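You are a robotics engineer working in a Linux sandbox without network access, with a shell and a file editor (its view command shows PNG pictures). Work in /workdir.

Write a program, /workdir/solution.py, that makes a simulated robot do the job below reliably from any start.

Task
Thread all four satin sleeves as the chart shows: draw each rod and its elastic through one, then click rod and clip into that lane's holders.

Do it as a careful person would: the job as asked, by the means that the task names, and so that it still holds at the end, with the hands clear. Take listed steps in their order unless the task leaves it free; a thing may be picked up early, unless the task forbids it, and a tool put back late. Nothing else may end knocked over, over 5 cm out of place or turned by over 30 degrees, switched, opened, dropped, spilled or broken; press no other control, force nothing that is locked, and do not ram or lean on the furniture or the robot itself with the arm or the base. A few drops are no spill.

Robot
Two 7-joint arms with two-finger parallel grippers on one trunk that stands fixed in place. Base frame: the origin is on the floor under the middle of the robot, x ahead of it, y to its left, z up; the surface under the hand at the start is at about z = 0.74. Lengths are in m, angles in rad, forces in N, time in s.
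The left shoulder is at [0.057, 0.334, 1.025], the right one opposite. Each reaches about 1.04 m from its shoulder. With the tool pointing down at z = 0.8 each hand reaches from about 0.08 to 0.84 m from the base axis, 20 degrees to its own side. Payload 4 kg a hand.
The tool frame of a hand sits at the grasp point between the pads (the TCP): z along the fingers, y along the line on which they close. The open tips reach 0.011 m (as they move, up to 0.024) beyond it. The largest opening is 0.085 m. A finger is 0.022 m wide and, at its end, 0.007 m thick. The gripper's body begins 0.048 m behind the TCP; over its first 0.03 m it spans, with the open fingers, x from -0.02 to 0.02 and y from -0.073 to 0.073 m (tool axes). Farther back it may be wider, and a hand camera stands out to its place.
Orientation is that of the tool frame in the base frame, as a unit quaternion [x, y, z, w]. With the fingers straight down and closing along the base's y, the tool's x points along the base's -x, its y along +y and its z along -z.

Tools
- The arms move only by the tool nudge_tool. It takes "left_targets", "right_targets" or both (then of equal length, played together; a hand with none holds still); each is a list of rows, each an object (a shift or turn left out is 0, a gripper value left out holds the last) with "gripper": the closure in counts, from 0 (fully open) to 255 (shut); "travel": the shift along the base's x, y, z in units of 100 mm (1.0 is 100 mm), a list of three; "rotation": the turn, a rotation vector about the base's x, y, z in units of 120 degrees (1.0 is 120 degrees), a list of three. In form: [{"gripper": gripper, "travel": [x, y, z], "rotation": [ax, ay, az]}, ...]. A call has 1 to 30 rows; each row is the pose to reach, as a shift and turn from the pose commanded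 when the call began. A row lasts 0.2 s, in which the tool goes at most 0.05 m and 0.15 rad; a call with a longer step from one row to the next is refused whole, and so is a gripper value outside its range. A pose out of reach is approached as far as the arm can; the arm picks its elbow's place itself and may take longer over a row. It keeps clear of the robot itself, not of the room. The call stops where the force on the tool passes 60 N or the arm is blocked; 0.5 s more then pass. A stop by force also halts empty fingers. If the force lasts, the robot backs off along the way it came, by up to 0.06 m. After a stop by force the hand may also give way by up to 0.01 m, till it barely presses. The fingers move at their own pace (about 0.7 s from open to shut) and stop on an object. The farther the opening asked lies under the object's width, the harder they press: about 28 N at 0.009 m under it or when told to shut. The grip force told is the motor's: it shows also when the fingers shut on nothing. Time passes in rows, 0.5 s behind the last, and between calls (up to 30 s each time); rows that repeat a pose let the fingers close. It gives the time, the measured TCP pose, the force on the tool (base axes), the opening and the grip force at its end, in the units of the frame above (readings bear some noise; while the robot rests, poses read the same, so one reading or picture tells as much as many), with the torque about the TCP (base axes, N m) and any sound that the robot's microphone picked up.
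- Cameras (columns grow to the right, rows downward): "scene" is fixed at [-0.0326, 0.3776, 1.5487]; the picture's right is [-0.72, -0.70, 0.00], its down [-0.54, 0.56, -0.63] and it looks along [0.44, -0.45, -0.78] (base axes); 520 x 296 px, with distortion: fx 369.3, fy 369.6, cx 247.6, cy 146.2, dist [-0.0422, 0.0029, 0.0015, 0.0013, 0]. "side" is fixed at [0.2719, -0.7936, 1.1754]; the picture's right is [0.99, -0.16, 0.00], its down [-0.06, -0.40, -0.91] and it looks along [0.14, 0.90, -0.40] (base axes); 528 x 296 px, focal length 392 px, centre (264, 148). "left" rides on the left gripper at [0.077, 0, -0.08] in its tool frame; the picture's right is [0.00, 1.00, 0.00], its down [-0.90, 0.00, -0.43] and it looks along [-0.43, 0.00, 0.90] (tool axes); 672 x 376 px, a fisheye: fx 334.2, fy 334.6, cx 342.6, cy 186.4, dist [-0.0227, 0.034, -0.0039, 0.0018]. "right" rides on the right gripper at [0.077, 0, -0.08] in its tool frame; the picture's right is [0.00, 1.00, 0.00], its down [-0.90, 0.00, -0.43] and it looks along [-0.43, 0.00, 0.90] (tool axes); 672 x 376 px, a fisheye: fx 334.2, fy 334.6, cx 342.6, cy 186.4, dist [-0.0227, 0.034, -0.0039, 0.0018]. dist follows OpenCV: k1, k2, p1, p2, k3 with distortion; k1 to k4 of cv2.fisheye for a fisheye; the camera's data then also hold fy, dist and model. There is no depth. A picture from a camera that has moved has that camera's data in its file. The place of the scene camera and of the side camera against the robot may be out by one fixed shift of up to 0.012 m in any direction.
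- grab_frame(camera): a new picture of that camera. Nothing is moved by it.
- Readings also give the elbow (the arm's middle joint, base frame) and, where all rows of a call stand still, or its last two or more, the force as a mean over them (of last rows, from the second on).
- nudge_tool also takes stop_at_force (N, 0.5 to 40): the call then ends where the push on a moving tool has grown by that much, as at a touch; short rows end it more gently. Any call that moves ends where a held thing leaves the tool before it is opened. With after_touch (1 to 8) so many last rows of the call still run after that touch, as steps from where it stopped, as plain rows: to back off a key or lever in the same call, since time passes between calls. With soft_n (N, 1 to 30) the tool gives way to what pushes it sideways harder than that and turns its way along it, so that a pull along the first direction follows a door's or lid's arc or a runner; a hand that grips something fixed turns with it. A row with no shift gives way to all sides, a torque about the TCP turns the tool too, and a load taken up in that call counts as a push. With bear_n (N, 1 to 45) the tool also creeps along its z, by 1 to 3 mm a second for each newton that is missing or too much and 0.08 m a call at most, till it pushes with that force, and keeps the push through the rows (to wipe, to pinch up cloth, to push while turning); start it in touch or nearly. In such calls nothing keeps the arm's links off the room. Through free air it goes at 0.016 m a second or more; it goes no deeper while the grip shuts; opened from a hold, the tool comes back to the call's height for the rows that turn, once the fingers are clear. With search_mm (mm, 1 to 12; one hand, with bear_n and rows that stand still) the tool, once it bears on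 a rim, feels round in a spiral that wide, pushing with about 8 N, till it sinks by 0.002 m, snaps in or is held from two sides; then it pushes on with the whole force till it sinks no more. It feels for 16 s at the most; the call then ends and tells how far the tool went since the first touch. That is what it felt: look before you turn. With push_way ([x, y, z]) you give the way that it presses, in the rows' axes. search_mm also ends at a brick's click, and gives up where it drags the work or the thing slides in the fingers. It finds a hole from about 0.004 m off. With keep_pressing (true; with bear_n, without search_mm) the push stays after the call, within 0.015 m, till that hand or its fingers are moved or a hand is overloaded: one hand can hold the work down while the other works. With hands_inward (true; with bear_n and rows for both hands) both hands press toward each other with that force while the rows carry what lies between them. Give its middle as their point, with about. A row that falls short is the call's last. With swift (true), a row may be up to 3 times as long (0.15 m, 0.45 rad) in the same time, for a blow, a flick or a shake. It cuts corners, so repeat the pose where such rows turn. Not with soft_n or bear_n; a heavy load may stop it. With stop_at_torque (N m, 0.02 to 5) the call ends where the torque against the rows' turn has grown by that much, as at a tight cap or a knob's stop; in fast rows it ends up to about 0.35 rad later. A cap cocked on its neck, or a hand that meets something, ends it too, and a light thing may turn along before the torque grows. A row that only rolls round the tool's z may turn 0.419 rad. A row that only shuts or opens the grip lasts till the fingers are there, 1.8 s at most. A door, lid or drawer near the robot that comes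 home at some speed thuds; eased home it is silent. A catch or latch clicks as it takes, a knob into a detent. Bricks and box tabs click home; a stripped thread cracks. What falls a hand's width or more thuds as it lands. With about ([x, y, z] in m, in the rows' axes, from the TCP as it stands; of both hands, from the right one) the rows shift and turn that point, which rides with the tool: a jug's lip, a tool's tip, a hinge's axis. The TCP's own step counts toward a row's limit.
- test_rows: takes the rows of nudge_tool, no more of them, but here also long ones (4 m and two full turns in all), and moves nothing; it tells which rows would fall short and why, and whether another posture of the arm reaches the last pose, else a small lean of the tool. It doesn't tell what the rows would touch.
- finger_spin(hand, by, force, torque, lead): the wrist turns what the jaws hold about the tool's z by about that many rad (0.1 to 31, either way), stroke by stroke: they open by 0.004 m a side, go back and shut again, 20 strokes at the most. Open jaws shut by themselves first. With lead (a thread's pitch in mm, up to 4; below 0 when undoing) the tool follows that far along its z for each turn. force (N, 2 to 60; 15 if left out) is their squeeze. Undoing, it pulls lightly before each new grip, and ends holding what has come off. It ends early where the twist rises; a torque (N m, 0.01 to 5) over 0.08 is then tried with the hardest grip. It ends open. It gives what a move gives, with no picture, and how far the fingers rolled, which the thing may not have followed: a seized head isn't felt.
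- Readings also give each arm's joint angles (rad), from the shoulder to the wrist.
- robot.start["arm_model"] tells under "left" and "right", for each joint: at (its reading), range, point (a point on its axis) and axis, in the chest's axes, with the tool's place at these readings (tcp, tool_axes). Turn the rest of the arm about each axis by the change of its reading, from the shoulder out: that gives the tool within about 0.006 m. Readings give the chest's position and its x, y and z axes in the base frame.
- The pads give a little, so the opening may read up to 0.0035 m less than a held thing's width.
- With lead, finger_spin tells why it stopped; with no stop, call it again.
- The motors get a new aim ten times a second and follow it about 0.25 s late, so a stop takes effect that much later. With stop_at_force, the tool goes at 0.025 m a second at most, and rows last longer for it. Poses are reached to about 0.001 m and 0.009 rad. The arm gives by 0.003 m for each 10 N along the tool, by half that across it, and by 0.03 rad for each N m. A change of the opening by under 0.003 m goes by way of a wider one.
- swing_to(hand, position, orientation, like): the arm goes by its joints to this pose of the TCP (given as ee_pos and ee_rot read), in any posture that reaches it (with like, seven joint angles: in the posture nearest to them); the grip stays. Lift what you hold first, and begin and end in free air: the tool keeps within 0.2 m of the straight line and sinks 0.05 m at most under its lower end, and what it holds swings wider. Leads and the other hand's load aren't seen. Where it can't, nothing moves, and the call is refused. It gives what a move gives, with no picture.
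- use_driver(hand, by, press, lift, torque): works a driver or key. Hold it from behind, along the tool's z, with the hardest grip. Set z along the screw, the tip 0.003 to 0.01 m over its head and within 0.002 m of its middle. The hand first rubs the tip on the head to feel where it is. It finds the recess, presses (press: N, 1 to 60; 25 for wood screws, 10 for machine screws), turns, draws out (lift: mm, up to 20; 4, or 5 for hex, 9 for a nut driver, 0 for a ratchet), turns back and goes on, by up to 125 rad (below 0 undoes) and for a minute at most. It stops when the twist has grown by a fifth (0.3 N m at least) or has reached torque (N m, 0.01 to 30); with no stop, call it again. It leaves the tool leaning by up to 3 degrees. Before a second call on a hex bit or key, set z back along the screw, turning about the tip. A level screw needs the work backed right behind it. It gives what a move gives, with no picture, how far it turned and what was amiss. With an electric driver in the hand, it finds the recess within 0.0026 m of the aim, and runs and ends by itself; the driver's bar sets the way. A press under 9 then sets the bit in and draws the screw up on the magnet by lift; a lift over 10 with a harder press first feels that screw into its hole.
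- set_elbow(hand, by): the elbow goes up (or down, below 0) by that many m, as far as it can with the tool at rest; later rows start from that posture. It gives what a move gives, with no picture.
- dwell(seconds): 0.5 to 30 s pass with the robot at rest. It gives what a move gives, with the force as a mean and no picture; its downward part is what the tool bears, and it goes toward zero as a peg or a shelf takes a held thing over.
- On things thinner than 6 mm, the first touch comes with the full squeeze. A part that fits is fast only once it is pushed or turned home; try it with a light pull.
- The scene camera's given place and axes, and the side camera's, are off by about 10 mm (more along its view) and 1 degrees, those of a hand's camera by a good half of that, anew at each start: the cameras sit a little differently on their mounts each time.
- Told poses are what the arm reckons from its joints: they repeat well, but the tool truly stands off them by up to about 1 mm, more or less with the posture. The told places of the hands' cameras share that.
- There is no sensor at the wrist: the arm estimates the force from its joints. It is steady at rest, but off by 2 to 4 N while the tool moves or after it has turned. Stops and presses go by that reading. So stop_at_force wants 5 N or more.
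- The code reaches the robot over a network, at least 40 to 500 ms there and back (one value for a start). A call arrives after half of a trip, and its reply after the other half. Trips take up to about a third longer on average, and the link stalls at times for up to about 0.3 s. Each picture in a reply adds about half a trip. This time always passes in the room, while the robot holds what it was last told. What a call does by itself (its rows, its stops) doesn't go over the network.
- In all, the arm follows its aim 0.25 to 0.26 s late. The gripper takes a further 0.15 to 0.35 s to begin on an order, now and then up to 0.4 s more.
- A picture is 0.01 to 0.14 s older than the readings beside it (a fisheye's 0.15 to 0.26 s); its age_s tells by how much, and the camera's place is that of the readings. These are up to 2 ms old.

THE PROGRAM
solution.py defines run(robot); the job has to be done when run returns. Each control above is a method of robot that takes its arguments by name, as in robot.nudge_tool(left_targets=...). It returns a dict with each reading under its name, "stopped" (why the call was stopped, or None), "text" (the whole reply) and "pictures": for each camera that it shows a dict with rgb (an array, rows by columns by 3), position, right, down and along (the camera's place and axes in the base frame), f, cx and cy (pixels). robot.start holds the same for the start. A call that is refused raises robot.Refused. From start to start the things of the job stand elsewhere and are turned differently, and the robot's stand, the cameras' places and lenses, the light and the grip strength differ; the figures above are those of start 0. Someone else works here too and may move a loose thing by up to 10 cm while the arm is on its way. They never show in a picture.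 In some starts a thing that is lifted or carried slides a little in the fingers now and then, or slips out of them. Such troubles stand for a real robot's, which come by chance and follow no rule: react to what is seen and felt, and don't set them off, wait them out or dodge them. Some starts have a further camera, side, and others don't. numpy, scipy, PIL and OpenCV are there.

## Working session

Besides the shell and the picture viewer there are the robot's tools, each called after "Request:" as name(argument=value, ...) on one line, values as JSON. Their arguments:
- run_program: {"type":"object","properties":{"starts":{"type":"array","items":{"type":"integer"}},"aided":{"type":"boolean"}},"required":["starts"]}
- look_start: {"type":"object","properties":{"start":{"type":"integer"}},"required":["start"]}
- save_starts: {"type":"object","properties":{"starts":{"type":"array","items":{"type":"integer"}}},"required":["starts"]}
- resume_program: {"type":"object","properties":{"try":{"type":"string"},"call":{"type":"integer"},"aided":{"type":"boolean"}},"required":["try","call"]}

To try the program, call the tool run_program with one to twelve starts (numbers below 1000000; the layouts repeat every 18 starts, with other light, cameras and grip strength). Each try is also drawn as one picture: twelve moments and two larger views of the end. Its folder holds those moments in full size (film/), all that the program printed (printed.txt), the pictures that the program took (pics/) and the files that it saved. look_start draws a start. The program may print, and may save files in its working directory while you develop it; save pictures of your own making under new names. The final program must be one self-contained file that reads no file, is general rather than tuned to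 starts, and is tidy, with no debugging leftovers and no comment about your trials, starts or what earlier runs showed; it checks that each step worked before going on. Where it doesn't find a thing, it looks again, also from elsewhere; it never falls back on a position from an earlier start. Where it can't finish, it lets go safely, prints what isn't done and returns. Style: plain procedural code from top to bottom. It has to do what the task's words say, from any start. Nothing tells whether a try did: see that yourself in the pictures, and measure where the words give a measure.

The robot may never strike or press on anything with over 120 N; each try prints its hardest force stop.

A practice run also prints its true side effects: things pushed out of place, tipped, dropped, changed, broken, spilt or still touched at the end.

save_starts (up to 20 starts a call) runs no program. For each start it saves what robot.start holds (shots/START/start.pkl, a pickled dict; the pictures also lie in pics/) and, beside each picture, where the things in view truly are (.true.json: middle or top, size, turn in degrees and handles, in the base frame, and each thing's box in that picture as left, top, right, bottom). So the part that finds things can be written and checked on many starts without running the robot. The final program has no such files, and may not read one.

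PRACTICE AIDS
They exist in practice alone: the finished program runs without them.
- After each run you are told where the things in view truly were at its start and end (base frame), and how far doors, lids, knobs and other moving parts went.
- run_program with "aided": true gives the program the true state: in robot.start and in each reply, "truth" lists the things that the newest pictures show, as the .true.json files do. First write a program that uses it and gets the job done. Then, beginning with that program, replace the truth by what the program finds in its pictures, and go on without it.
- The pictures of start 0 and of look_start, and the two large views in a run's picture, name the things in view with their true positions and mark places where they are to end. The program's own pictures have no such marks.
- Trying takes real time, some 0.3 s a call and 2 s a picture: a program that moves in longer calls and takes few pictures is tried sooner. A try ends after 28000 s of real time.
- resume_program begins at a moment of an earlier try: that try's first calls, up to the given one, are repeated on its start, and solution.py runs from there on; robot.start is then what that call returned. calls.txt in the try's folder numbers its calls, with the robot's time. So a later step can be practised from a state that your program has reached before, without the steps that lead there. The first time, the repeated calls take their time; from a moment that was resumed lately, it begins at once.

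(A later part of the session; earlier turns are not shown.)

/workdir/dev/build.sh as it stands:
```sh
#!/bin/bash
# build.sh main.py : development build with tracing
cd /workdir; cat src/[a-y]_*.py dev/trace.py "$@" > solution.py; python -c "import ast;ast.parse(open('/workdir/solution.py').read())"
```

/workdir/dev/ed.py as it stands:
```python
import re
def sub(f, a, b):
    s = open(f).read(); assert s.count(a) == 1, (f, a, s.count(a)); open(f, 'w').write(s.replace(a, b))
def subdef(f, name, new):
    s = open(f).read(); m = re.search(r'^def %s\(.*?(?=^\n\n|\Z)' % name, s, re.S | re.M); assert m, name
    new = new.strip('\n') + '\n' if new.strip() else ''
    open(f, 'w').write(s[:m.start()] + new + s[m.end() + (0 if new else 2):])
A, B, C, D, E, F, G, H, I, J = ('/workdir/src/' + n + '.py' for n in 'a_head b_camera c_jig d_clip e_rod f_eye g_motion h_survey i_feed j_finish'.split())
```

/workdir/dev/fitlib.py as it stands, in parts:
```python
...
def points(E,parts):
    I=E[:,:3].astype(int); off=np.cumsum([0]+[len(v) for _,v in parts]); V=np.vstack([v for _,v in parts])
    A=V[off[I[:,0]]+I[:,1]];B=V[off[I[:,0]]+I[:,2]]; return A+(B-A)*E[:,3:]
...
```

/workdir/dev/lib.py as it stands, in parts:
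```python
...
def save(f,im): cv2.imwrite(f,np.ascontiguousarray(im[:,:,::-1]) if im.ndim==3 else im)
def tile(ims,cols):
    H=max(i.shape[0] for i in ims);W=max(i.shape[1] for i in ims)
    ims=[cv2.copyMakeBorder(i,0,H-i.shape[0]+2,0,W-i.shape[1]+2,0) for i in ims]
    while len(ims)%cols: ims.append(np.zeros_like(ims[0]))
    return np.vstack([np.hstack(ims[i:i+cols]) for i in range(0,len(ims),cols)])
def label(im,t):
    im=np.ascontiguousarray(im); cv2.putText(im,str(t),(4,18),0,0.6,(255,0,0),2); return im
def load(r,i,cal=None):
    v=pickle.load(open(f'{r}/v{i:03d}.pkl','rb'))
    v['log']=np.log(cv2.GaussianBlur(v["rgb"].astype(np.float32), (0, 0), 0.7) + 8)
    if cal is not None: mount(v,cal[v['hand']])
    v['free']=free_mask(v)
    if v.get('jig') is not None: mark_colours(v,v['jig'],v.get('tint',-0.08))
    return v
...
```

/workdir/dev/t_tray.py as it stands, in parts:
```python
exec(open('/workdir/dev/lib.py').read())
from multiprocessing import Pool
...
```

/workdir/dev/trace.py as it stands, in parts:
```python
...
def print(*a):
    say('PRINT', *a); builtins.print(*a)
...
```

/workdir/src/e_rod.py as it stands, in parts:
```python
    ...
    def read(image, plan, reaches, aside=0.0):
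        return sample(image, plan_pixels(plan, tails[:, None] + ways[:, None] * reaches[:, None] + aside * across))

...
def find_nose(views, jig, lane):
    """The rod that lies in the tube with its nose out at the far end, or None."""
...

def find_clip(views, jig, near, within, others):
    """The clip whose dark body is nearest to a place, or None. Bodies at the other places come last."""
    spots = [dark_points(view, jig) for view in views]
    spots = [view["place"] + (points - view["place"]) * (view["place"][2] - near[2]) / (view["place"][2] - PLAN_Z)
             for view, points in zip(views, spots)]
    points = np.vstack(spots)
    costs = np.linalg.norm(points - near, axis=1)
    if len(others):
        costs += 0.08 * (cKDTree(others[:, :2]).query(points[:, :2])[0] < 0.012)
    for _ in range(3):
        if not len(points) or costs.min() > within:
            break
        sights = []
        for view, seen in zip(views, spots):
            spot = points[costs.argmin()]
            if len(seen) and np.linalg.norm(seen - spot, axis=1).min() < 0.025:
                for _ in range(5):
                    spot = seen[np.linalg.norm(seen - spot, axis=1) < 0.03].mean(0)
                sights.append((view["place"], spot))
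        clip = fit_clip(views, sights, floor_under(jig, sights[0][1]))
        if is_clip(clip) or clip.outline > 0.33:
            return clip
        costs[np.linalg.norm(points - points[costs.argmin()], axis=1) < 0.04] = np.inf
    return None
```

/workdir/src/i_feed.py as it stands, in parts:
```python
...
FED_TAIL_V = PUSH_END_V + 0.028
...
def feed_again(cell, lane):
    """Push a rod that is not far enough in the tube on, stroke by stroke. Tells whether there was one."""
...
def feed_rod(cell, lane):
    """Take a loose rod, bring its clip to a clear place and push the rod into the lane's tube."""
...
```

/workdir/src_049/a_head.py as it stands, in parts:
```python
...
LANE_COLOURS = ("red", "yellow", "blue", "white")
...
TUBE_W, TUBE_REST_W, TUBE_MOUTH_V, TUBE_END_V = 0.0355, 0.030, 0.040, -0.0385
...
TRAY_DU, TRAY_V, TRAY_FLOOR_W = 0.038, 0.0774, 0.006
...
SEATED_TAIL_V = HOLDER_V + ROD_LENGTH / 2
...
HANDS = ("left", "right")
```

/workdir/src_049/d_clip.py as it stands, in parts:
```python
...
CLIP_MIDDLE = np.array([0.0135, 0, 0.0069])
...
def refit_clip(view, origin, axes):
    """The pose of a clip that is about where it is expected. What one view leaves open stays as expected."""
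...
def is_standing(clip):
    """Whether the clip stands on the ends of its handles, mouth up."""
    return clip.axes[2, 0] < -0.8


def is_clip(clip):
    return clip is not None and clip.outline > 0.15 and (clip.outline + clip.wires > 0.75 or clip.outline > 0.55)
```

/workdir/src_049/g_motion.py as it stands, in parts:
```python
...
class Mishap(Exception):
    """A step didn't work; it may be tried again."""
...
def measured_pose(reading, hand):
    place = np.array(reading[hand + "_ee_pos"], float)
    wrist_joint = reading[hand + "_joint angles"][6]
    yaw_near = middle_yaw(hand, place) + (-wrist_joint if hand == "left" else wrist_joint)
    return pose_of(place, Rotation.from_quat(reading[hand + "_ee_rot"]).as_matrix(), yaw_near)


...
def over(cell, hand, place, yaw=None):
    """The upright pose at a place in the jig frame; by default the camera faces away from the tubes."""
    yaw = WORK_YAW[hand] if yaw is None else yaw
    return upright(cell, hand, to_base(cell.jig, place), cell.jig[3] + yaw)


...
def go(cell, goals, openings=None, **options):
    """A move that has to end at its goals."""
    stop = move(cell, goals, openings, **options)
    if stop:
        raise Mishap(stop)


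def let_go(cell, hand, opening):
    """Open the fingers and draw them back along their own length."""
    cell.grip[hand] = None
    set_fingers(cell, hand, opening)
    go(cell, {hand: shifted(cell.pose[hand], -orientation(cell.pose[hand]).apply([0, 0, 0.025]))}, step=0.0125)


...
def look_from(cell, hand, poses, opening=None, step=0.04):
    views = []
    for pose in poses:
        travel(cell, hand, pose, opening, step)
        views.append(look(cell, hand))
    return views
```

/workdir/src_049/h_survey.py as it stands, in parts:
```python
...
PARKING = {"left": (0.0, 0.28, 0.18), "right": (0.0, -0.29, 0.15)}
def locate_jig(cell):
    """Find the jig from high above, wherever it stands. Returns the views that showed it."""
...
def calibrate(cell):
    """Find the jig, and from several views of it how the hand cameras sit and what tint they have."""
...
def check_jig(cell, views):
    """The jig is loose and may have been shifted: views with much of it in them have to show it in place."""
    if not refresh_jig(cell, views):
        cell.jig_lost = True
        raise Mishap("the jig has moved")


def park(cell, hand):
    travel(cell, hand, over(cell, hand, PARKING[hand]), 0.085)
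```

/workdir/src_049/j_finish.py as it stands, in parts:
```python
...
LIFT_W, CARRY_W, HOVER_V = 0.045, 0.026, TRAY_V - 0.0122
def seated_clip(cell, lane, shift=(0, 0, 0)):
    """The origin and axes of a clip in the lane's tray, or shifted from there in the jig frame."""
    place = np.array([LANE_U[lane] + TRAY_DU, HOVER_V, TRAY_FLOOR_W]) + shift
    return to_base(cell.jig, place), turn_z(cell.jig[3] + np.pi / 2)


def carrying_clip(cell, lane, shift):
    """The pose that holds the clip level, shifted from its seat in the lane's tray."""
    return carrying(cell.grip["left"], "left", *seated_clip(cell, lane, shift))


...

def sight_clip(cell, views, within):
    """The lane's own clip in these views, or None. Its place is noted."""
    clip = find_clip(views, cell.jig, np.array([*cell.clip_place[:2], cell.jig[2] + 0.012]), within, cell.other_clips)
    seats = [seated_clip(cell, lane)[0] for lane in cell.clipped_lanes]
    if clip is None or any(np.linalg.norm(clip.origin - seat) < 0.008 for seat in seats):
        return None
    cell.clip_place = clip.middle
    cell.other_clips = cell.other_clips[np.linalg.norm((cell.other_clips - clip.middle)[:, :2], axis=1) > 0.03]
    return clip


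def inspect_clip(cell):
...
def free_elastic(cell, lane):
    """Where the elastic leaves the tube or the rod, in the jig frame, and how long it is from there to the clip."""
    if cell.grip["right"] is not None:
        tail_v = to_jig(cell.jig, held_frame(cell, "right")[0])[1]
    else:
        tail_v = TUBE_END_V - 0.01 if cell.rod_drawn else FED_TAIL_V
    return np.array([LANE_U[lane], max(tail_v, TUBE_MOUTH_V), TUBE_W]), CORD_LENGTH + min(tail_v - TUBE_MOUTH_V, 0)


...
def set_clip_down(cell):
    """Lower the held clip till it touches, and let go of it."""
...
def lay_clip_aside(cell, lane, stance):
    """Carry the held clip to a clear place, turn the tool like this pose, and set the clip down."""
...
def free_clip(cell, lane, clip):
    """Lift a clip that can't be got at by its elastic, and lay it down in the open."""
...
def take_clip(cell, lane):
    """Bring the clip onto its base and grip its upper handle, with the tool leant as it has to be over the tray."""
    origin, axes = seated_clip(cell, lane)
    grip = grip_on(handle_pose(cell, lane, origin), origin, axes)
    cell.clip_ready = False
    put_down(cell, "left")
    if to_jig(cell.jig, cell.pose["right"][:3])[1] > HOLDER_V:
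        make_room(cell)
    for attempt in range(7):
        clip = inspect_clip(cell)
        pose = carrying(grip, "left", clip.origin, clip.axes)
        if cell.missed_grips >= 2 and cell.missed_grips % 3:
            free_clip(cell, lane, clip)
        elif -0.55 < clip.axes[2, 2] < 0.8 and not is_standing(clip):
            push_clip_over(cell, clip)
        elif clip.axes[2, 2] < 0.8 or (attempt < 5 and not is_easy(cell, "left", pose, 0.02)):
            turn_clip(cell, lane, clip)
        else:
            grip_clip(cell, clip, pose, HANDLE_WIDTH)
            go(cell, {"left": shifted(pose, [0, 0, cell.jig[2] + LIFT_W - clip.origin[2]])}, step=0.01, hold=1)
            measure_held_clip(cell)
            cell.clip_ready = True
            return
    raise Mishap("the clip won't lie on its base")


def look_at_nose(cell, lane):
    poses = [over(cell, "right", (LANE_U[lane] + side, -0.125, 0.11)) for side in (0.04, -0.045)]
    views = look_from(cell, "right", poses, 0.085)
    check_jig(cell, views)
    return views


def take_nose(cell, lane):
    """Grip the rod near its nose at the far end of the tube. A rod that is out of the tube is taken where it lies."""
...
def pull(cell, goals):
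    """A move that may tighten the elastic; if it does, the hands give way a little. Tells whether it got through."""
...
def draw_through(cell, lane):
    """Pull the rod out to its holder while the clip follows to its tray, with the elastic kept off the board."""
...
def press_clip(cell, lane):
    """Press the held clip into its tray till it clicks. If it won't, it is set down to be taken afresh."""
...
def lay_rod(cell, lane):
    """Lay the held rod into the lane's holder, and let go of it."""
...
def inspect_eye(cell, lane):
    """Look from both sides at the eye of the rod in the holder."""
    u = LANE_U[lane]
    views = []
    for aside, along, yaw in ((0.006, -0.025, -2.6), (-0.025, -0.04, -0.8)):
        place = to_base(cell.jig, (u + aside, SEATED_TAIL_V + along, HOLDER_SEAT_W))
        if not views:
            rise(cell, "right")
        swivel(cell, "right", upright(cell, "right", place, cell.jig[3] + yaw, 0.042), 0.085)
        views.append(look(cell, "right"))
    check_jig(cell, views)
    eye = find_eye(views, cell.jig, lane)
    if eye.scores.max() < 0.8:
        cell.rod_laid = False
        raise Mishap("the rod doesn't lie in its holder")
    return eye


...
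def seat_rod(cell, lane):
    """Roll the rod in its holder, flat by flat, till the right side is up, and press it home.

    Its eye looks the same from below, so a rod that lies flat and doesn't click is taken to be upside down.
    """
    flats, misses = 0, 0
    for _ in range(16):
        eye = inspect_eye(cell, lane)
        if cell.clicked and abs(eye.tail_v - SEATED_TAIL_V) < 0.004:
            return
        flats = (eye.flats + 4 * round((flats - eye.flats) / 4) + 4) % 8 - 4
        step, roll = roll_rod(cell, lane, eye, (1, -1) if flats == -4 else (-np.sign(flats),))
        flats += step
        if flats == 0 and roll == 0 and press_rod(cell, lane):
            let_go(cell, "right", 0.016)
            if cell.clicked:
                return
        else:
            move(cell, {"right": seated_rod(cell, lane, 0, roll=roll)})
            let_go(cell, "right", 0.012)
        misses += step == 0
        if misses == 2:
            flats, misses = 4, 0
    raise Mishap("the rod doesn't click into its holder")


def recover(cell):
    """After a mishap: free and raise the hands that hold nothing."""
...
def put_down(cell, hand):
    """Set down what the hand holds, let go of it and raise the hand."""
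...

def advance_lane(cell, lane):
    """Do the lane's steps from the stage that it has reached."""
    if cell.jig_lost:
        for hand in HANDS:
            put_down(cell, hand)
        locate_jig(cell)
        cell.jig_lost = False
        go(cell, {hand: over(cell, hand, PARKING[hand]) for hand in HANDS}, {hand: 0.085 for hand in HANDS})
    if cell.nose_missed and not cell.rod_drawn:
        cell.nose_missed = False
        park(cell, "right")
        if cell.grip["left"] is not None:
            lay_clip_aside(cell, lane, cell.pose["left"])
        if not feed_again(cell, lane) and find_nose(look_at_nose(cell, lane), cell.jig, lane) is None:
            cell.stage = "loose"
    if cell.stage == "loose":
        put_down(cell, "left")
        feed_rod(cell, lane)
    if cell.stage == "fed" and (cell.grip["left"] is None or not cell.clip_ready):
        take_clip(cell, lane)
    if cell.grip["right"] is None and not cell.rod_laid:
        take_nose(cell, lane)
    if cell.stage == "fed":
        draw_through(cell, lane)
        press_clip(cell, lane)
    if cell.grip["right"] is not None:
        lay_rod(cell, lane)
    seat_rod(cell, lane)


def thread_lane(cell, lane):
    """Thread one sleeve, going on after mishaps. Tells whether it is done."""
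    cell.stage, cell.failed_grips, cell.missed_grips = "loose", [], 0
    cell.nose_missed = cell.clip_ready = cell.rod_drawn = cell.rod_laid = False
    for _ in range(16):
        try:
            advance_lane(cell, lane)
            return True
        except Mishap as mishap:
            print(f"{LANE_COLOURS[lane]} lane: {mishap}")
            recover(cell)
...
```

```bash
cd /workdir; python - <<'EOF'
import sys; sys.path.insert(0,'/workdir/dev')
from ed import *
sub(E,'''def find_clip(views, jig, near, within, others):
    """The clip whose dark body is nearest to a place, or None. Bodies at the other places come last."""''',
'''def find_clip(views, jig, near, within, others, seated):
    """The clip whose dark body is nearest to a place, or None. The others come last, the seated ones don't count."""''')
sub(E,'''        costs += 0.08 * (cKDTree(others[:, :2]).query(points[:, :2])[0] < 0.012)
''','''        costs += 0.08 * (cKDTree(others[:, :2]).query(points[:, :2])[0] < 0.012)
    for middle in seated:
        costs[np.linalg.norm(points - middle, axis=1) < 0.03] = np.inf
''')
subdef(J,'sight_clip','''def sight_clip(cell, views, within):
    """The lane's own clip in these views, or None. Its place is noted."""
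    near = np.array([*cell.clip_place[:2], cell.jig[2] + 0.012])
    seated = [seated_clip(cell, lane, (0, CLIP_MIDDLE[0], CLIP_MIDDLE[2]))[0] for lane in cell.clipped_lanes]
    clip = find_clip(views, cell.jig, near, within, cell.other_clips, seated)
    if clip is None or any(np.linalg.norm(clip.middle - middle) < 0.008 for middle in seated):
        return None
    cell.clip_place = clip.middle
    cell.other_clips = cell.other_clips[np.linalg.norm((cell.other_clips - clip.middle)[:, :2], axis=1) > 0.03]
    return clip
''')
sub(J,'''        tail_v = TUBE_END_V - 0.01 if cell.rod_drawn else FED_TAIL_V
''','''        tail_v = SEATED_TAIL_V if cell.rod_laid else TUBE_END_V - 0.01 if cell.rod_drawn else FED_TAIL_V
''')
sub(J,'''        if cell.missed_grips >= 2 and cell.missed_grips % 3:
            free_clip(cell, lane, clip)
        elif -0.55 < clip.axes[2, 2] < 0.8 and not is_standing(clip):
''','''        on_its_side = -0.55 < clip.axes[2, 2] < 0.8 and not is_standing(clip)
        if attempt and not on_its_side:
            cell.missed_grips = 0
        if cell.missed_grips >= 2 and cell.missed_grips % 3:
            free_clip(cell, lane, clip)
        elif on_its_side:
''')
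sub(J,'''        if cell.clicked and abs(eye.tail_v - SEATED_TAIL_V) < 0.004:
            return
''','''        if (cell.clicked or lane in cell.seated_lanes) and abs(eye.tail_v - SEATED_TAIL_V) < 0.004:
            return
        cell.seated_lanes.discard(lane)
''')
sub(J,'''    if eye.scores.max() < 0.8:
        cell.rod_laid = False
''','''    if eye.scores.max() < 0.8:
        cell.rod_laid = False
        cell.seated_lanes.discard(lane)
''')
s=open(J).read()
s=s[:s.index('def advance_lane(')]+'''def advance_lane(cell, lane):
    """Do the lane's steps from the stage that it has reached."""
    if cell.nose_missed and not cell.rod_drawn:
        cell.nose_missed = False
        park(cell, "right")
        if cell.grip["left"] is not None:
            lay_clip_aside(cell, lane, cell.pose["left"])
        if not feed_again(cell, lane) and find_nose(look_at_nose(cell, lane), cell.jig, lane) is None:
            cell.stage = "loose"
    if cell.stage == "loose":
        put_down(cell, "left")
        feed_rod(cell, lane)
    if cell.stage == "fed" and (cell.grip["left"] is None or not cell.clip_ready):
        take_clip(cell, lane)
    if cell.grip["right"] is None and not cell.rod_laid:
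        take_nose(cell, lane)
    if cell.stage == "fed":
        if not cell.rod_laid:
            draw_through(cell, lane)
        elif not pull(cell, {"left": carrying_clip(cell, lane, (0, 0, CARRY_W - TRAY_FLOOR_W))}):
            cell.clip_ready = False
            raise Mishap("the elastic is taut too soon")
        press_clip(cell, lane)
    if cell.grip["right"] is not None:
        lay_rod(cell, lane)
    seat_rod(cell, lane)
    cell.seated_lanes.add(lane)


def check_trays(cell):
    """Look over the trays, and strike off the lanes whose clips have been pulled out of them again."""
    park(cell, "right")
    views = look_from(cell, "left", [over(cell, "left", (u, 0.13, 0.12)) for u in (-0.06, 0.06)], 0.085)
    check_jig(cell, views)
    for lane in list(cell.clipped_lanes):
        origin, axes = seated_clip(cell, lane)
        clips = (refit_clip(view, origin, axes) for view in views)
        if not any(is_clip(clip) and np.linalg.norm(clip.origin - origin) < 0.005 for clip in clips):
            print(f"{LANE_COLOURS[lane]} lane: the clip is no longer in its tray")
            cell.clipped_lanes.remove(lane)


def find_jig_again(cell):
    for hand in HANDS:
        put_down(cell, hand)
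    locate_jig(cell)
    cell.jig_lost = False
    go(cell, {hand: over(cell, hand, PARKING[hand]) for hand in HANDS}, {hand: 0.085 for hand in HANDS})


def persevere(cell, title, steps, *arguments):
    """Do the steps, going on after mishaps. Tells whether they are done."""
    for _ in range(16):
        try:
            if cell.jig_lost:
                find_jig_again(cell)
            steps(cell, *arguments)
            return True
        except Mishap as mishap:
            print(f"{title}: {mishap}")
            recover(cell)
    return False


def thread_lane(cell, lane):
    """Thread one sleeve; where its rod is home already, only the clip is left to do. Tells whether it is done."""
    cell.stage, cell.failed_grips, cell.missed_grips = "loose", [], 0
    cell.nose_missed = cell.clip_ready = False
    cell.rod_drawn = cell.rod_laid = lane in cell.seated_lanes
    if cell.rod_laid:
        cell.stage, cell.clip_place = "fed", seated_clip(cell, lane, (-TRAY_DU / 2, 0.06, 0))[0]
        cell.other_clips = cell.other_rods = np.zeros((0, 3))
    return persevere(cell, f"{LANE_COLOURS[lane]} lane", advance_lane, lane)


def lanes_left(cell):
    """The lanes that are still to do, the farthest first."""
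    return [lane for lane in (3, 2, 1, 0) if lane not in cell.clipped_lanes or lane not in cell.seated_lanes]


def run(robot):
    cell = SimpleNamespace(robot=robot, reading=robot.start, clicked=False, jig=None, jig_lost=False,
                           clipped_lanes=[], seated_lanes=set(), grip={hand: None for hand in HANDS},
                           pose={hand: measured_pose(robot.start, hand) for hand in HANDS},
                           errors={hand: np.zeros(6) for hand in HANDS}, tint={hand: 0.0 for hand in HANDS})
    try:
        calibrate(cell)
        for _ in range(3):
            if not lanes_left(cell) or not all(thread_lane(cell, lane) for lane in lanes_left(cell)):
                break
            persevere(cell, "last look", check_trays)
        for hand in HANDS:
            put_down(cell, hand)
            park(cell, hand)
    except Mishap as mishap:
        print(f"stopping: {mishap}")
    for lane in lanes_left(cell):
        print(f"not done: the {LANE_COLOURS[lane]} lane")
'''
open(J,'w').write(s)
EOF
awk 'length>120' src/*.py; cat dev/trace.py
```

```text
# ---- development tracing (not part of the final program)
import pickle, time, builtins, functools
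_play = play
_log = open('log.txt', 'w')
def say(*a):
    builtins.print(*a, file=_log, flush=True)
def print(*a):
    say('PRINT', *a); builtins.print(*a)
TRACE = {'n': 0, 'cell': None, 'truth': None}
def _things(reply):
    t = reply.get('truth'); return t['things'] if isinstance(t, dict) else t
def mm(p): return (np.asarray(p) * 1000).round(1).tolist()
def J(p): return mm(to_jig(TRACE['cell'].jig, p))
def play(cell, paths, openings=None, **options):
    TRACE['cell'] = cell
    out = _play(cell, paths, openings, **options)
    o = cell.reading
    extra = [l for l in o['text'].split('\n') if not l.startswith(('left_', 'right_', 'chest', 'time_s')) and 'allow a turn' not in l and 'so far' not in l and not l.startswith('stopped')]
    for h in paths:
        p = np.array(o[h + '_ee_pos'])
        say('   .', o['time_s'], h[0], J(p) if cell.jig is not None else p, np.degrees(cell.pose[h][3:]).round(0).tolist(), 'F', o[h + '_ft_force'], 'w', o[h + '_width'], 'e', round(to_jig(cell.jig, o[h + '_elbow'])[1], 2) if cell.jig is not None else 0, out or '', extra or '')
    return out
def look(cell, hand):
    reply = cell.robot.grab_frame(camera=hand)
    view = mount(make_view(reply["pictures"][hand], hand, cell.reading), cell.errors[hand])
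    view['truth'] = _things(reply); view['id'] = TRACE['n']
    if view['truth']: TRACE['truth'] = view['truth']
    d = {k: v for k, v in view.items() if k not in ('log', 'free')}; d['jig'] = cell.jig; d['errors'] = cell.errors; d['time'] = cell.reading['time_s']; d['tint'] = cell.tint[hand]
    pickle.dump(d, open('v%03d.pkl' % TRACE['n'], 'wb'))
    say('   . view', TRACE['n'], hand)
    TRACE['n'] += 1
    view["free"] = free_mask(view)
    return view if cell.jig is None else mark_colours(view, cell.jig, cell.tint[hand])
def _near(name, p):
    T = [t for t in TRACE['truth'] or [] if t['name'] == name]
    return min(T, key=lambda t: np.linalg.norm(np.array(t['centre']) - p)) if T else None
def _show(x):
    if isinstance(x, (list, tuple)): return '[' + ', '.join(s for s in map(_show, x) if s) + ']'
    if isinstance(x, dict): return ''
    if isinstance(x, SimpleNamespace) and hasattr(x, 'nose'):
        c = (x.tail + x.nose) / 2; t = _near('jig rod', c)
        s = 'rod %s>%s %.2f %.2f' % (J(x.tail), J(x.nose), getattr(x, 'shaft', 0), getattr(x, 'ends', 0))
        return s + (' err %s yaw %.1f' % (mm(c - t['centre']), near_angle(np.arctan2(x.way[1], x.way[0]) - np.radians(t['yaw']), 0) * 57.3) if t else '')
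    if isinstance(x, SimpleNamespace) and hasattr(x, 'tail_v'):
        t = _near('jig rod', to_base(TRACE['cell'].jig, (to_jig(TRACE['cell'].jig, TRACE['cell'].pose['right'][:3])[0] + 0.025, HOLDER_V, 0.018)))
        return 'eye off %.1f roll %.0f %s' % ((x.tail_v - SEATED_TAIL_V) * 1000, x.flats * 45, x.scores.round(2)) + (' true %s off %.1f tilt %s' % (J(t['centre']), J(t['centre'])[1] + 175.5, t['tilt']) if t else '')
    if isinstance(x, SimpleNamespace) and hasattr(x, 'wires'):
        c = x.origin + x.axes @ [0.0255, 0, 0.0195]; t = _near('stop clip', c)
        s = 'clip %s yaw %.0f tilt %.0f sc %.2f %.2f' % (J(x.origin), np.degrees(np.arctan2(-x.axes[1, 0], -x.axes[0, 0])), np.degrees(np.arccos(x.axes[2, 2])), x.outline, x.wires)
        return s + (' err %s true %s %s' % (mm(c - t['centre']), t['yaw'], t['tilt']) if t else '')
    return str(np.round(x, 4).tolist()) if isinstance(x, (float, np.ndarray, np.floating)) else str(x)
def _wrap(name, show):
    f = globals()[name]
    def g(*a, **k):
        if not show: say('>', name, *[_show(x) for x in a[1:] if isinstance(x, (int, float, tuple))])
        out = f(*a, **k)
        if show: say('  =', name, _show(out if name != 'fit_jig' else (mm(out[0]), out[2])))
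        return out
    globals()[name] = g
for _n in ('find_rods', 'inspect_rod', 'fit_clip', 'refit_clip', 'find_nose', 'find_drawn_rod', 'landing_place', 'clear_place', 'clear_reach', 'fit_jig', 'cord_on_rod', 'find_eye'): _wrap(_n, True)
for _n in ('feed_rod', 'grip_rod', 'land_clip', 'push_clip_over', 'turn_clip', 'free_clip', 'push_rod_on', 'feed_again', 'push_rod_in', 'take_clip', 'take_nose', 'draw_through', 'lay_rod', 'roll_rod', 'press_rod', 'press_clip', 'recover'): _wrap(_n, False)
```

```bash
cd /workdir; P=$(python -c "import json;print(json.load(open('runs/049_start321/pics/000_right.json'))['position'])"); cat > dev/x_redo.py <<EOF

_run = run
def run(robot):
    if np.linalg.norm(np.array(robot.start['pictures']['right']['position']) - $P) < 0.002:
        _run(robot); raise RuntimeError('end of development test')
    cell = SimpleNamespace(robot=robot, reading=robot.start, clicked=False, jig=None, jig_lost=False,
                           clipped_lanes=[], seated_lanes=set(), grip={hand: None for hand in HANDS},
                           pose={hand: measured_pose(robot.start, hand) for hand in HANDS},
                           errors={hand: np.zeros(6) for hand in HANDS}, tint={hand: 0.0 for hand in HANDS})
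    calibrate(cell)
    lane = 3
    thread_lane(cell, lane)
    for shift, drop in (((0, 0.055, 0.02), False), ((-0.03, 0.05, 0.045), True), ((0.008, 0.012, 0.03), True)):
        persevere(cell, "last look", check_trays)
        print('before', cell.clipped_lanes, cell.seated_lanes, robot.dwell(seconds=0.5)['time_s'])
        if lane not in cell.clipped_lanes: break
        try:
            cell.clipped_lanes.remove(lane); cell.clip_place = seated_clip(cell, lane)[0]; cell.other_clips = np.zeros((0, 3))
            take_clip(cell, lane)
            pull(cell, {"left": carrying_clip(cell, lane, shift)})
            if drop: let_go(cell, 'left', 0.04)
            else: set_clip_down(cell)
        except Mishap as m:
            print('sabotage', m); recover(cell); put_down(cell, 'left')
        cell.clipped_lanes.append(lane)
        persevere(cell, "last look", check_trays)
        if lane not in cell.clipped_lanes: print('redo', thread_lane(cell, lane))
    persevere(cell, "last look", check_trays)
    print('after', cell.clipped_lanes, cell.seated_lanes)
    raise RuntimeError('end of development test')
EOF
dev/build.sh dev/x_redo.py
```

```text
(no output)
```

Request:
run_program(starts=[321,0,5])

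```text
start 321: the program crashed; ended at 2319 s after 1531 calls; force stops 3, the hardest at 60 N; side effects: none; picture: runs/050_start321/film.png
truly, at the start (base frame, m): elastic cord middle [0.312, 0.088, 0.755]; stop clip middle [0.305, 0.157, 0.771], turned -90.0 degrees; jig rod middle [0.299, -0.028, 0.766], turned -90.0 degrees; elastic cord middle [0.465, 0.073, 0.762]; stop clip middle [0.488, 0.123, 0.773], turned 113.0 degrees; jig rod middle [0.408, 0.071, 0.755], turned 112.0 degrees; elastic cord middle [0.426, 0.147, 0.753]; stop clip middle [0.411, 0.219, 0.759], turned 165.0 degrees; jig rod middle [0.451, -0.028, 0.766], turned -90.0 degrees; elastic cord middle [0.489, 0.128, 0.756]; stop clip middle [0.491, 0.24, 0.759], turned -98.0 degrees; jig rod middle [0.527, -0.028, 0.766], turned -90.0 degrees; threading jig middle [0.426, -0.163, 0.773], turned -90.0 degrees; threading chart middle [0.647, -0.18, 0.886], turned -90.0 degrees
truly, at the end (base frame, m): elastic cord middle [0.388, -0.16, 0.773]; stop clip middle [0.413, -0.073, 0.778], turned -91.0 degrees; jig rod middle [0.374, -0.338, 0.771], turned -90.0 degrees; elastic cord middle [0.459, -0.161, 0.773]; stop clip middle [0.488, -0.073, 0.778], turned -89.0 degrees; jig rod middle [0.45, -0.339, 0.771], turned -90.0 degrees; elastic cord middle [0.387, -0.017, 0.758]; stop clip middle [0.421, 0.115, 0.758], turned -81.0 degrees; jig rod middle [0.429, -0.106, 0.757], turned -2.0 degrees; elastic cord middle [0.473, -0.094, 0.766]; stop clip middle [0.444, -0.056, 0.781], turned -87.0 degrees; jig rod middle [0.534, -0.12, 0.768], turned -41.0 degrees; threading jig middle [0.426, -0.164, 0.773], turned -90.0 degrees; threading chart middle [0.647, -0.18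, 0.886], turned -90.0 degrees
 9 (left hand): the force on the tool changed by as much as was asked; the commanded pose now lies on the row's line, as far along as the tool got
blue lane: the fingers didn't close on the elastic
blue lane: stopped in row 9 (left hand): the force on the tool changed by as much as was asked; the commanded pose now lies on the row's line, as far along as the tool got
blue lane: the fingers didn't close on the elastic
blue lane: the fingers didn't close on the elastic
blue lane: stopped in row 9 (left hand): the force on the tool changed by as much as was asked; the commanded pose now lies on the row's line, as far along as the tool got
blue lane: the fingers didn't close on the elastic
yellow lane: stopped in row 2 (left hand): the force on the tool passed its limit at 60 N (the readings are from after the stop); the commanded pose is now the measured one
yellow lane: the fingers met something beside the rod
yellow lane: the fingers met something beside the rod
yellow lane: the fingers met something beside the rod
red lane: the fingers met something beside the rod
red lane: the rod isn't where it was seen
red lane: the rod isn't where it was seen
red lane: the fingers met something beside the rod
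red lane: the rod isn't where it was seen
red lane: stopped in row 2 (left hand): the force on the tool passed its limit at 60 N (the readings are from after the stop); the commanded pose is now the measured one
red lane: the fingers met something beside the rod
red lane: the fingers met something beside the rod
red lane: the rod isn't where it was seen
red lane: the fingers met something beside the rod
red lane: the fingers met something beside the rod
red lane: the rod isn't where it was seen
red lane: stopped in row 2 (left hand): the force on the tool passed its limit at 60 N (the readings are from after the stop); the commanded pose is now the measured one
red lane: the rod isn't where it was seen
red lane: the fingers met something beside the rod
red lane: the rod isn't where it was seen
not done: the red lane
Traceback (most recent call last):
  File "solution.py", line 2126, in run
    _run(robot); raise RuntimeError('end of development test')
                 ^^^^^^^^^^^^^^^^^^^^^^^^^^^^^^^^^^^^^^^^^^^^^
RuntimeError: end of development test

start 0: the program crashed; ended at 442 s after 279 calls; force stops 0; side effects: none; picture: runs/050_start0/film.png
truly, at the start (base frame, m): elastic cord middle [0.305, 0.106, 0.755]; stop clip middle [0.298, 0.175, 0.771], turned -90.0 degrees; jig rod middle [0.292, -0.011, 0.766], turned -90.0 degrees; elastic cord middle [0.361, 0.16, 0.753]; stop clip middle [0.412, 0.257, 0.759], turned -169.0 degrees; jig rod middle [0.368, -0.011, 0.766], turned -90.0 degrees; elastic cord middle [0.361, 0.141, 0.757]; stop clip middle [0.295, 0.238, 0.765], turned -129.0 degrees; jig rod middle [0.444, -0.009, 0.767], turned -90.0 degrees; elastic cord middle [0.581, 0.102, 0.754]; stop clip middle [0.605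, 0.121, 0.766], turned -1.0 degrees; jig rod middle [0.52, -0.011, 0.766], turned -90.0 degrees; threading jig middle [0.419, -0.146, 0.773], turned -90.0 degrees; threading chart middle [0.647, -0.13, 0.886], turned -90.0 degrees
truly, at the end (base frame, m): elastic cord middle [0.305, 0.106, 0.755]; stop clip middle [0.298, 0.175, 0.771], turned -90.0 degrees; jig rod middle [0.292, -0.011, 0.766], turned -90.0 degrees; elastic cord middle [0.361, 0.161, 0.753]; stop clip middle [0.412, 0.257, 0.759], turned -169.0 degrees; jig rod middle [0.368, -0.011, 0.766], turned -90.0 degrees; elastic cord middle [0.36, 0.142, 0.758]; stop clip middle [0.295, 0.238, 0.765], turned -129.0 degrees; jig rod middle [0.444, -0.009, 0.766], turned -90.0 degrees; elastic cord middle [0.524, -0.148, 0.773]; stop clip middle [0.558, -0.055, 0.778], turned -90.0 degrees; jig rod middle [0.52, -0.321, 0.771], turned -90.0 degrees; threading jig middle [0.419, -0.146, 0.773], turned -90.0 degrees; threading chart middle [0.647, -0.13, 0.886], turned -90.0 degrees
before [3] {3} 207.4
white lane: the clip is no longer in its tray
redo True
before [3] {3} 280.1
white lane: the clip is no longer in its tray
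redo True
before [3] {3} 349.9
white lane: the clip is no longer in its tray
redo True
after [3] {3}
Traceback (most recent call last):
  File "solution.py", line 2151, in run
    raise RuntimeError('end of development test')
RuntimeError: end of development test

start 5: the program crashed; ended at 494 s after 326 calls; force stops 0; side effects: none; picture: runs/050_start5/film.png
truly, at the start (base frame, m): elastic cord middle [0.391, 0.083, 0.753]; stop clip middle [0.37, 0.176, 0.765], turned -151.0 degrees; jig rod middle [0.32, -0.037, 0.756], turned -142.0 degrees; elastic cord middle [0.378, 0.03, 0.755]; stop clip middle [0.376, 0.128, 0.771], turned -101.0 degrees; jig rod middle [0.367, -0.091, 0.767], turned -90.0 degrees; elastic cord middle [0.39, 0.075, 0.756]; stop clip middle [0.29, 0.144, 0.769], turned 29.0 degrees; jig rod middle [0.444, -0.091, 0.766], turned -90.0 degrees; elastic cord middle [0.553, 0.08, 0.753]; stop clip middle [0.605, 0.123, 0.766], turned 92.0 degrees; jig rod middle [0.52, -0.091, 0.766], turned -90.0 degrees; threading chart middle [0.647, -0.23, 0.886], turned -90.0 degrees; threading jig middle [0.419, -0.226, 0.773], turned -90.0 degrees
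truly, at the end (base frame, m): elastic cord middle [0.391, 0.083, 0.753]; stop clip middle [0.37, 0.176, 0.765], turned -151.0 degrees; jig rod middle [0.32, -0.037, 0.756], turned -142.0 degrees; elastic cord middle [0.378, 0.03, 0.755]; stop clip middle [0.376, 0.128, 0.771], turned -101.0 degrees; jig rod middle [0.367, -0.091, 0.766], turned -90.0 degrees; elastic cord middle [0.39, 0.075, 0.756]; stop clip middle [0.29, 0.145, 0.769], turned 29.0 degrees; jig rod middle [0.444, -0.091, 0.766], turned -90.0 degrees; elastic cord middle [0.531, -0.225, 0.772]; stop clip middle [0.558, -0.136, 0.778], turned -90.0 degrees; jig rod middle [0.519, -0.401, 0.771], turned -90.0 degrees; threading jig middle [0.419, -0.226, 0.773], turned -90.0 degrees; threading chart middle [0.647, -0.23, 0.886], turned -90.0 degrees
before [3] {3} 218.2
white lane: the clip is no longer in its tray
redo True
before [3] {3} 286.1
white lane: the clip is no longer in its tray
redo True
before [3] {3} 352.5
white lane: the clip is no longer in its tray
white lane: the fingers didn't close on the clip
white lane: the fingers didn't close on the clip
redo True
after [3] {3}
Traceback (most recent call last):
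  File "solution.py", line 2151, in run
    raise RuntimeError('end of development test')
RuntimeError: end of development test
```

```bash
cd /workdir; cat runs/050_start321/printed.txt | cut -c1-110 | head -24; grep -v '^   \.' runs/050_start321/log.txt | grep -v fit_jig | cut -c1-150 | head -150
```

```text
white lane: the fingers didn't close on the clip
white lane: stopped in row 9 (left hand): the force on the tool changed by as much as was asked; the commanded
white lane: the clip has come out of its tray again
white lane: the clip has come out of its tray again
white lane: the clip has come out of its tray again
white lane: the fingers didn't close on the clip
white lane: the clip has come out of its tray again
white lane: the fingers didn't close on the clip
blue lane: stopped in row 6 (left hand): the force on the tool changed by as much as was asked; the commanded 
blue lane: the rod's nose isn't to be seen
blue lane: the clip has slipped from the fingers
blue lane: the clip has slipped from the fingers
blue lane: the clip doesn't click into its tray
blue lane: stopped in row 9 (left hand): the force on the tool changed by as much as was asked; the commanded 
blue lane: stopped in row 9 (left hand): the force on the tool changed by as much as was asked; the commanded 
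blue lane: the fingers didn't close on the elastic
blue lane: stopped in row 9 (left hand): the force on the tool changed by as much as was asked; the commanded 
blue lane: the fingers didn't close on the elastic
blue lane: the fingers didn't close on the elastic
blue lane: stopped in row 9 (left hand): the force on the tool changed by as much as was asked; the commanded 
blue lane: the fingers didn't close on the elastic
yellow lane: stopped in row 2 (left hand): the force on the tool passed its limit at 60 N (the readings are fr
yellow lane: the fingers met something beside the rod
yellow lane: the fingers met something beside the rod
> feed_rod 3
  = find_rods [rod [9.8, 164.7, 1.8]>[-46.5, 303.8, 1.9] 0.77 0.79, rod [101.1, 210.8, 12.2]>[100.3, 60.8, 13.4] 0.79 0.64, rod [-128.2, 210.2, 14.1]>
  = cord_on_rod False
  = cord_on_rod False
  = cord_on_rod False
  = cord_on_rod True
  = inspect_rod [rod [100.3, 208.6, 15.8]>[100.7, 58.6, 15.5] 0.81 0.58, []]
  = clear_reach 0.045
> grip_rod 0.045
> land_clip 3
  = landing_place [0.09, 0.32]
  = landing_place [0.09, 0.32]
> push_rod_in 3
> push_rod_on 3 0.017
> take_clip 3
  = fit_clip clip [82.1, 272.7, 10.4] yaw -109 tilt 30 sc 0.50 0.85
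> turn_clip 3
  = refit_clip clip [82.2, 273.4, 10.6] yaw -110 tilt 30 sc 0.50 0.83
PRINT white lane: the fingers didn't close on the clip
> recover
> take_clip 3
  = fit_clip clip [94.9, 264.6, 21.3] yaw -69 tilt 90 sc 0.61 0.28
  = fit_clip clip [94.9, 265.1, 21.1] yaw -69 tilt 90 sc 0.62 0.31
> push_clip_over
  = fit_clip clip [85.1, 264.3, 15.5] yaw -61 tilt 50 sc 0.57 0.65
  = fit_clip clip [45.0, 273.5, 3.4] yaw 137 tilt 8 sc 0.49 0.84
> turn_clip 3
  = refit_clip clip [44.1, 272.6, 3.7] yaw 137 tilt 9 sc 0.47 0.69
PRINT white lane: stopped in row 9 (left hand): the force on the tool changed by as much as was asked; the commanded pose now lies on the row's line, 
> recover
> take_clip 3
  = fit_clip clip [40.9, 273.6, 2.3] yaw 140 tilt 8 sc 0.49 0.90
  = fit_clip clip [41.0, 274.0, 1.5] yaw 139 tilt 8 sc 0.49 0.88
> turn_clip 3
  = refit_clip clip [40.1, 272.6, 2.1] yaw 140 tilt 9 sc 0.43 0.73
  = clear_place [0.5218, 0.092, 0.8219]
  = clear_place [0.5218, 0.092, 0.8219]
  = fit_clip clip [102.3, 241.8, 2.7] yaw -82 tilt 1 sc 0.61 0.88
  = refit_clip clip [102.4, 241.2, 2.8] yaw -82 tilt 0 sc 0.61 0.77
  = refit_clip clip [101.7, 241.0, 45.1] yaw -83 tilt 1 sc 0.58 0.66
> take_nose 3
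  = find_nose rod [96.1, 83.4, 30.0]>[102.1, -66.5, 30.0] 0.00 0.00
> grip_rod 0.1375
> draw_through 3
> press_clip 3
  = refit_clip clip [138.8, 65.4, 17.7] yaw -90 tilt 1 sc 0.54 0.76
PRINT white lane: the clip has come out of its tray again
> recover
> take_clip 3
  = fit_clip clip [147.8, 78.2, 4.3] yaw -82 tilt 2 sc 0.58 0.92
> turn_clip 3
  = refit_clip clip [147.6, 76.5, 5.4] yaw -81 tilt 1 sc 0.69 0.85
  = clear_place [0.5211, -0.0285, 0.822]
  = clear_place [0.5211, -0.0285, 0.822]
  = fit_clip clip [94.2, 117.9, 3.4] yaw -86 tilt 24 sc 0.49 0.94
  = refit_clip clip [94.4, 118.6, 3.4] yaw -86 tilt 24 sc 0.49 0.81
  = refit_clip clip [94.1, 118.9, 44.1] yaw -86 tilt 25 sc 0.65 0.37
> take_nose 3
  = find_drawn_rod rod [100.6, -103.1, 10.1]>[101.2, -253.1, 14.0] 0.00 0.00
> grip_rod 0.125
> draw_through 3
> press_clip 3
  = refit_clip clip [138.9, 65.3, 18.1] yaw -90 tilt 0 sc 0.56 0.74
  = refit_clip clip [137.4, 63.7, 18.4] yaw -90 tilt 2 sc 0.55 0.77
  = refit_clip clip [138.4, 64.4, 18.8] yaw -90 tilt 2 sc 0.54 0.70
  = refit_clip clip [139.2, 64.5, 18.7] yaw -90 tilt 1 sc 0.58 0.72
  = refit_clip clip [139.6, 65.3, 19.2] yaw -88 tilt 2 sc 0.61 0.67
PRINT white lane: the clip has come out of its tray again
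> recover
> take_clip 3
  = fit_clip clip [139.5, 66.5, 6.7] yaw -88 tilt 5 sc 0.53 1.00
> turn_clip 3
  = refit_clip clip [139.6, 66.5, 6.7] yaw -88 tilt 5 sc 0.57 0.91
  = clear_place [0.5206, -0.0282, 0.822]
  = clear_place [0.5206, -0.0282, 0.822]
  = fit_clip clip [89.9, 118.8, 1.9] yaw -99 tilt 27 sc 0.43 0.98
  = refit_clip clip [89.9, 120.0, 2.0] yaw -99 tilt 28 sc 0.41 0.87
  = refit_clip clip [90.3, 120.4, 44.8] yaw -99 tilt 29 sc 0.68 0.49
> take_nose 3
  = find_drawn_rod rod [101.0, -103.9, 8.5]>[100.8, -253.9, 13.5] 0.00 0.00
> grip_rod 0.125
> draw_through 3
> press_clip 3
  = refit_clip clip [138.8, 65.0, 17.9] yaw -90 tilt 0 sc 0.55 0.74
PRINT white lane: the clip has come out of its tray again
> recover
> take_clip 3
  = fit_clip clip [137.3, 66.5, 8.4] yaw -97 tilt 8 sc 0.59 0.98
> turn_clip 3
  = refit_clip clip [137.0, 66.4, 8.3] yaw -97 tilt 8 sc 0.58 0.95
PRINT white lane: the fingers didn't close on the clip
> recover
> take_clip 3
  = fit_clip clip [127.3, 71.4, 8.4] yaw -115 tilt 5 sc 0.71 0.96
  = fit_clip clip [127.5, 71.0, 10.0] yaw -115 tilt 6 sc 0.64 1.00
> turn_clip 3
  = refit_clip clip [127.3, 71.2, 9.6] yaw -115 tilt 6 sc 0.61 0.87
  = clear_place [0.521, -0.0282, 0.822]
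  = clear_place [0.521, -0.0282, 0.822]
  = fit_clip clip [88.7, 117.8, 2.0] yaw -113 tilt 26 sc 0.43 0.90
  = refit_clip clip [89.7, 118.3, 3.2] yaw -114 tilt 26 sc 0.39 0.89
  = refit_clip clip [90.6, 119.8, 44.4] yaw -113 tilt 29 sc 0.70 0.56
> take_nose 3
  = find_drawn_rod rod [101.1, -101.7, 10.1]>[100.6, -251.6, 15.5] 0.00 0.00
> grip_rod 0.125
> draw_through 3
> press_clip 3
  = refit_clip clip [137.8, 64.8, 17.5] yaw -90 tilt 0 sc 0.59 0.75
PRINT white lane: the clip has come out of its tray again
> recover
> take_clip 3
  = fit_clip clip [137.2, 67.2, 7.3] yaw -97 tilt 8 sc 0.58 1.00
> turn_clip 3
  = refit_clip clip [137.9, 67.7, 7.1] yaw -97 tilt 8 sc 0.56 0.96
PRINT white lane: the fingers didn't close on the clip
> recover
> take_clip 3
  = fit_clip clip [128.6, 73.7, 7.1] yaw -113 tilt 6 sc 0.71 1.01
  = fit_clip clip [128.7, 72.9, 8.6] yaw -113 tilt 5 sc 0.63 1.04
> turn_clip 3
  = refit_clip clip [128.6, 73.2, 7.9] yaw -113 tilt 5 sc 0.61 0.92
  = clear_place [0.5212, -0.0285, 0.822]
  = clear_place [0.5212, -0.0285, 0.822]
  = fit_clip clip [93.8, 119.1, 2.9] yaw -87 tilt 25 sc 0.45 1.01
  = refit_clip clip [93.8, 119.0, 2.9] yaw -87 tilt 25 sc 0.50 0.83
  = refit_clip clip [93.8, 120.7, 44.3] yaw -87 tilt 27 sc 0.65 0.37
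> take_nose 3
  = find_drawn_rod rod [102.5, -101.2, 8.5]>[100.0, -251.1, 13.5] 0.00 0.00
> grip_rod 0.125
> draw_through 3
> press_clip 3
  = refit_clip clip [138.5, 64.3, 17.5] yaw -91 tilt 1 sc 0.57 0.75
> lay_rod 3
  = find_eye eye off 4.5 roll 0 [0.96 0.86 0.82 0.89]
> roll_rod 3 [0]
> press_rod 3
> feed_rod 2
  = find_rods [rod [17.0, 179.6, 3.8]>[-56.3, 310.5, 3.6] 0.76 0.72, rod [-128.0, 210.3, 14.9]>[-127.5, 60.3, 15.0] 0.73 0.68, rod [41.7, 204.2, 3.1]>
  = cord_on_rod False
  = cord_on_rod False
  = cord_on_rod False
  = inspect_rod [rod [42.4, 212.7, 8.7]>[21.6, 64.2, 13.6] 0.73 0.61, []]
  = clear_reach 0.052
> grip_rod 0.052
> land_clip 2
  = landing_place [0.05, 0.32]
  = landing_place [0.05, 0.32]
> push_rod_in 2
PRINT blue lane: stopped in row 6 (left hand): the force on the tool changed by as much as was asked; the commanded pose now lies on the row's line, a
> recover
```

```bash
cd /workdir; python - <<'EOF'
exec(open('/workdir/dev/lib.py').read())
r='runs/050_start321'; ims=[]
for f in sorted(glob.glob(r+'/v*.pkl')):
    v=pickle.load(open(f,'rb'))
    if v['hand']=='left' and v['id']>8: ims.append(label(cv2.resize(v['rgb'],None,fx=0.47,fy=0.47,interpolation=cv2.INTER_AREA),v['id']))
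print(len(ims)); save('v/m.png',tile(ims[:60],6)); save('v/m2.png',tile(ims[60:180:2],6))
EOF
```

```text
397
```

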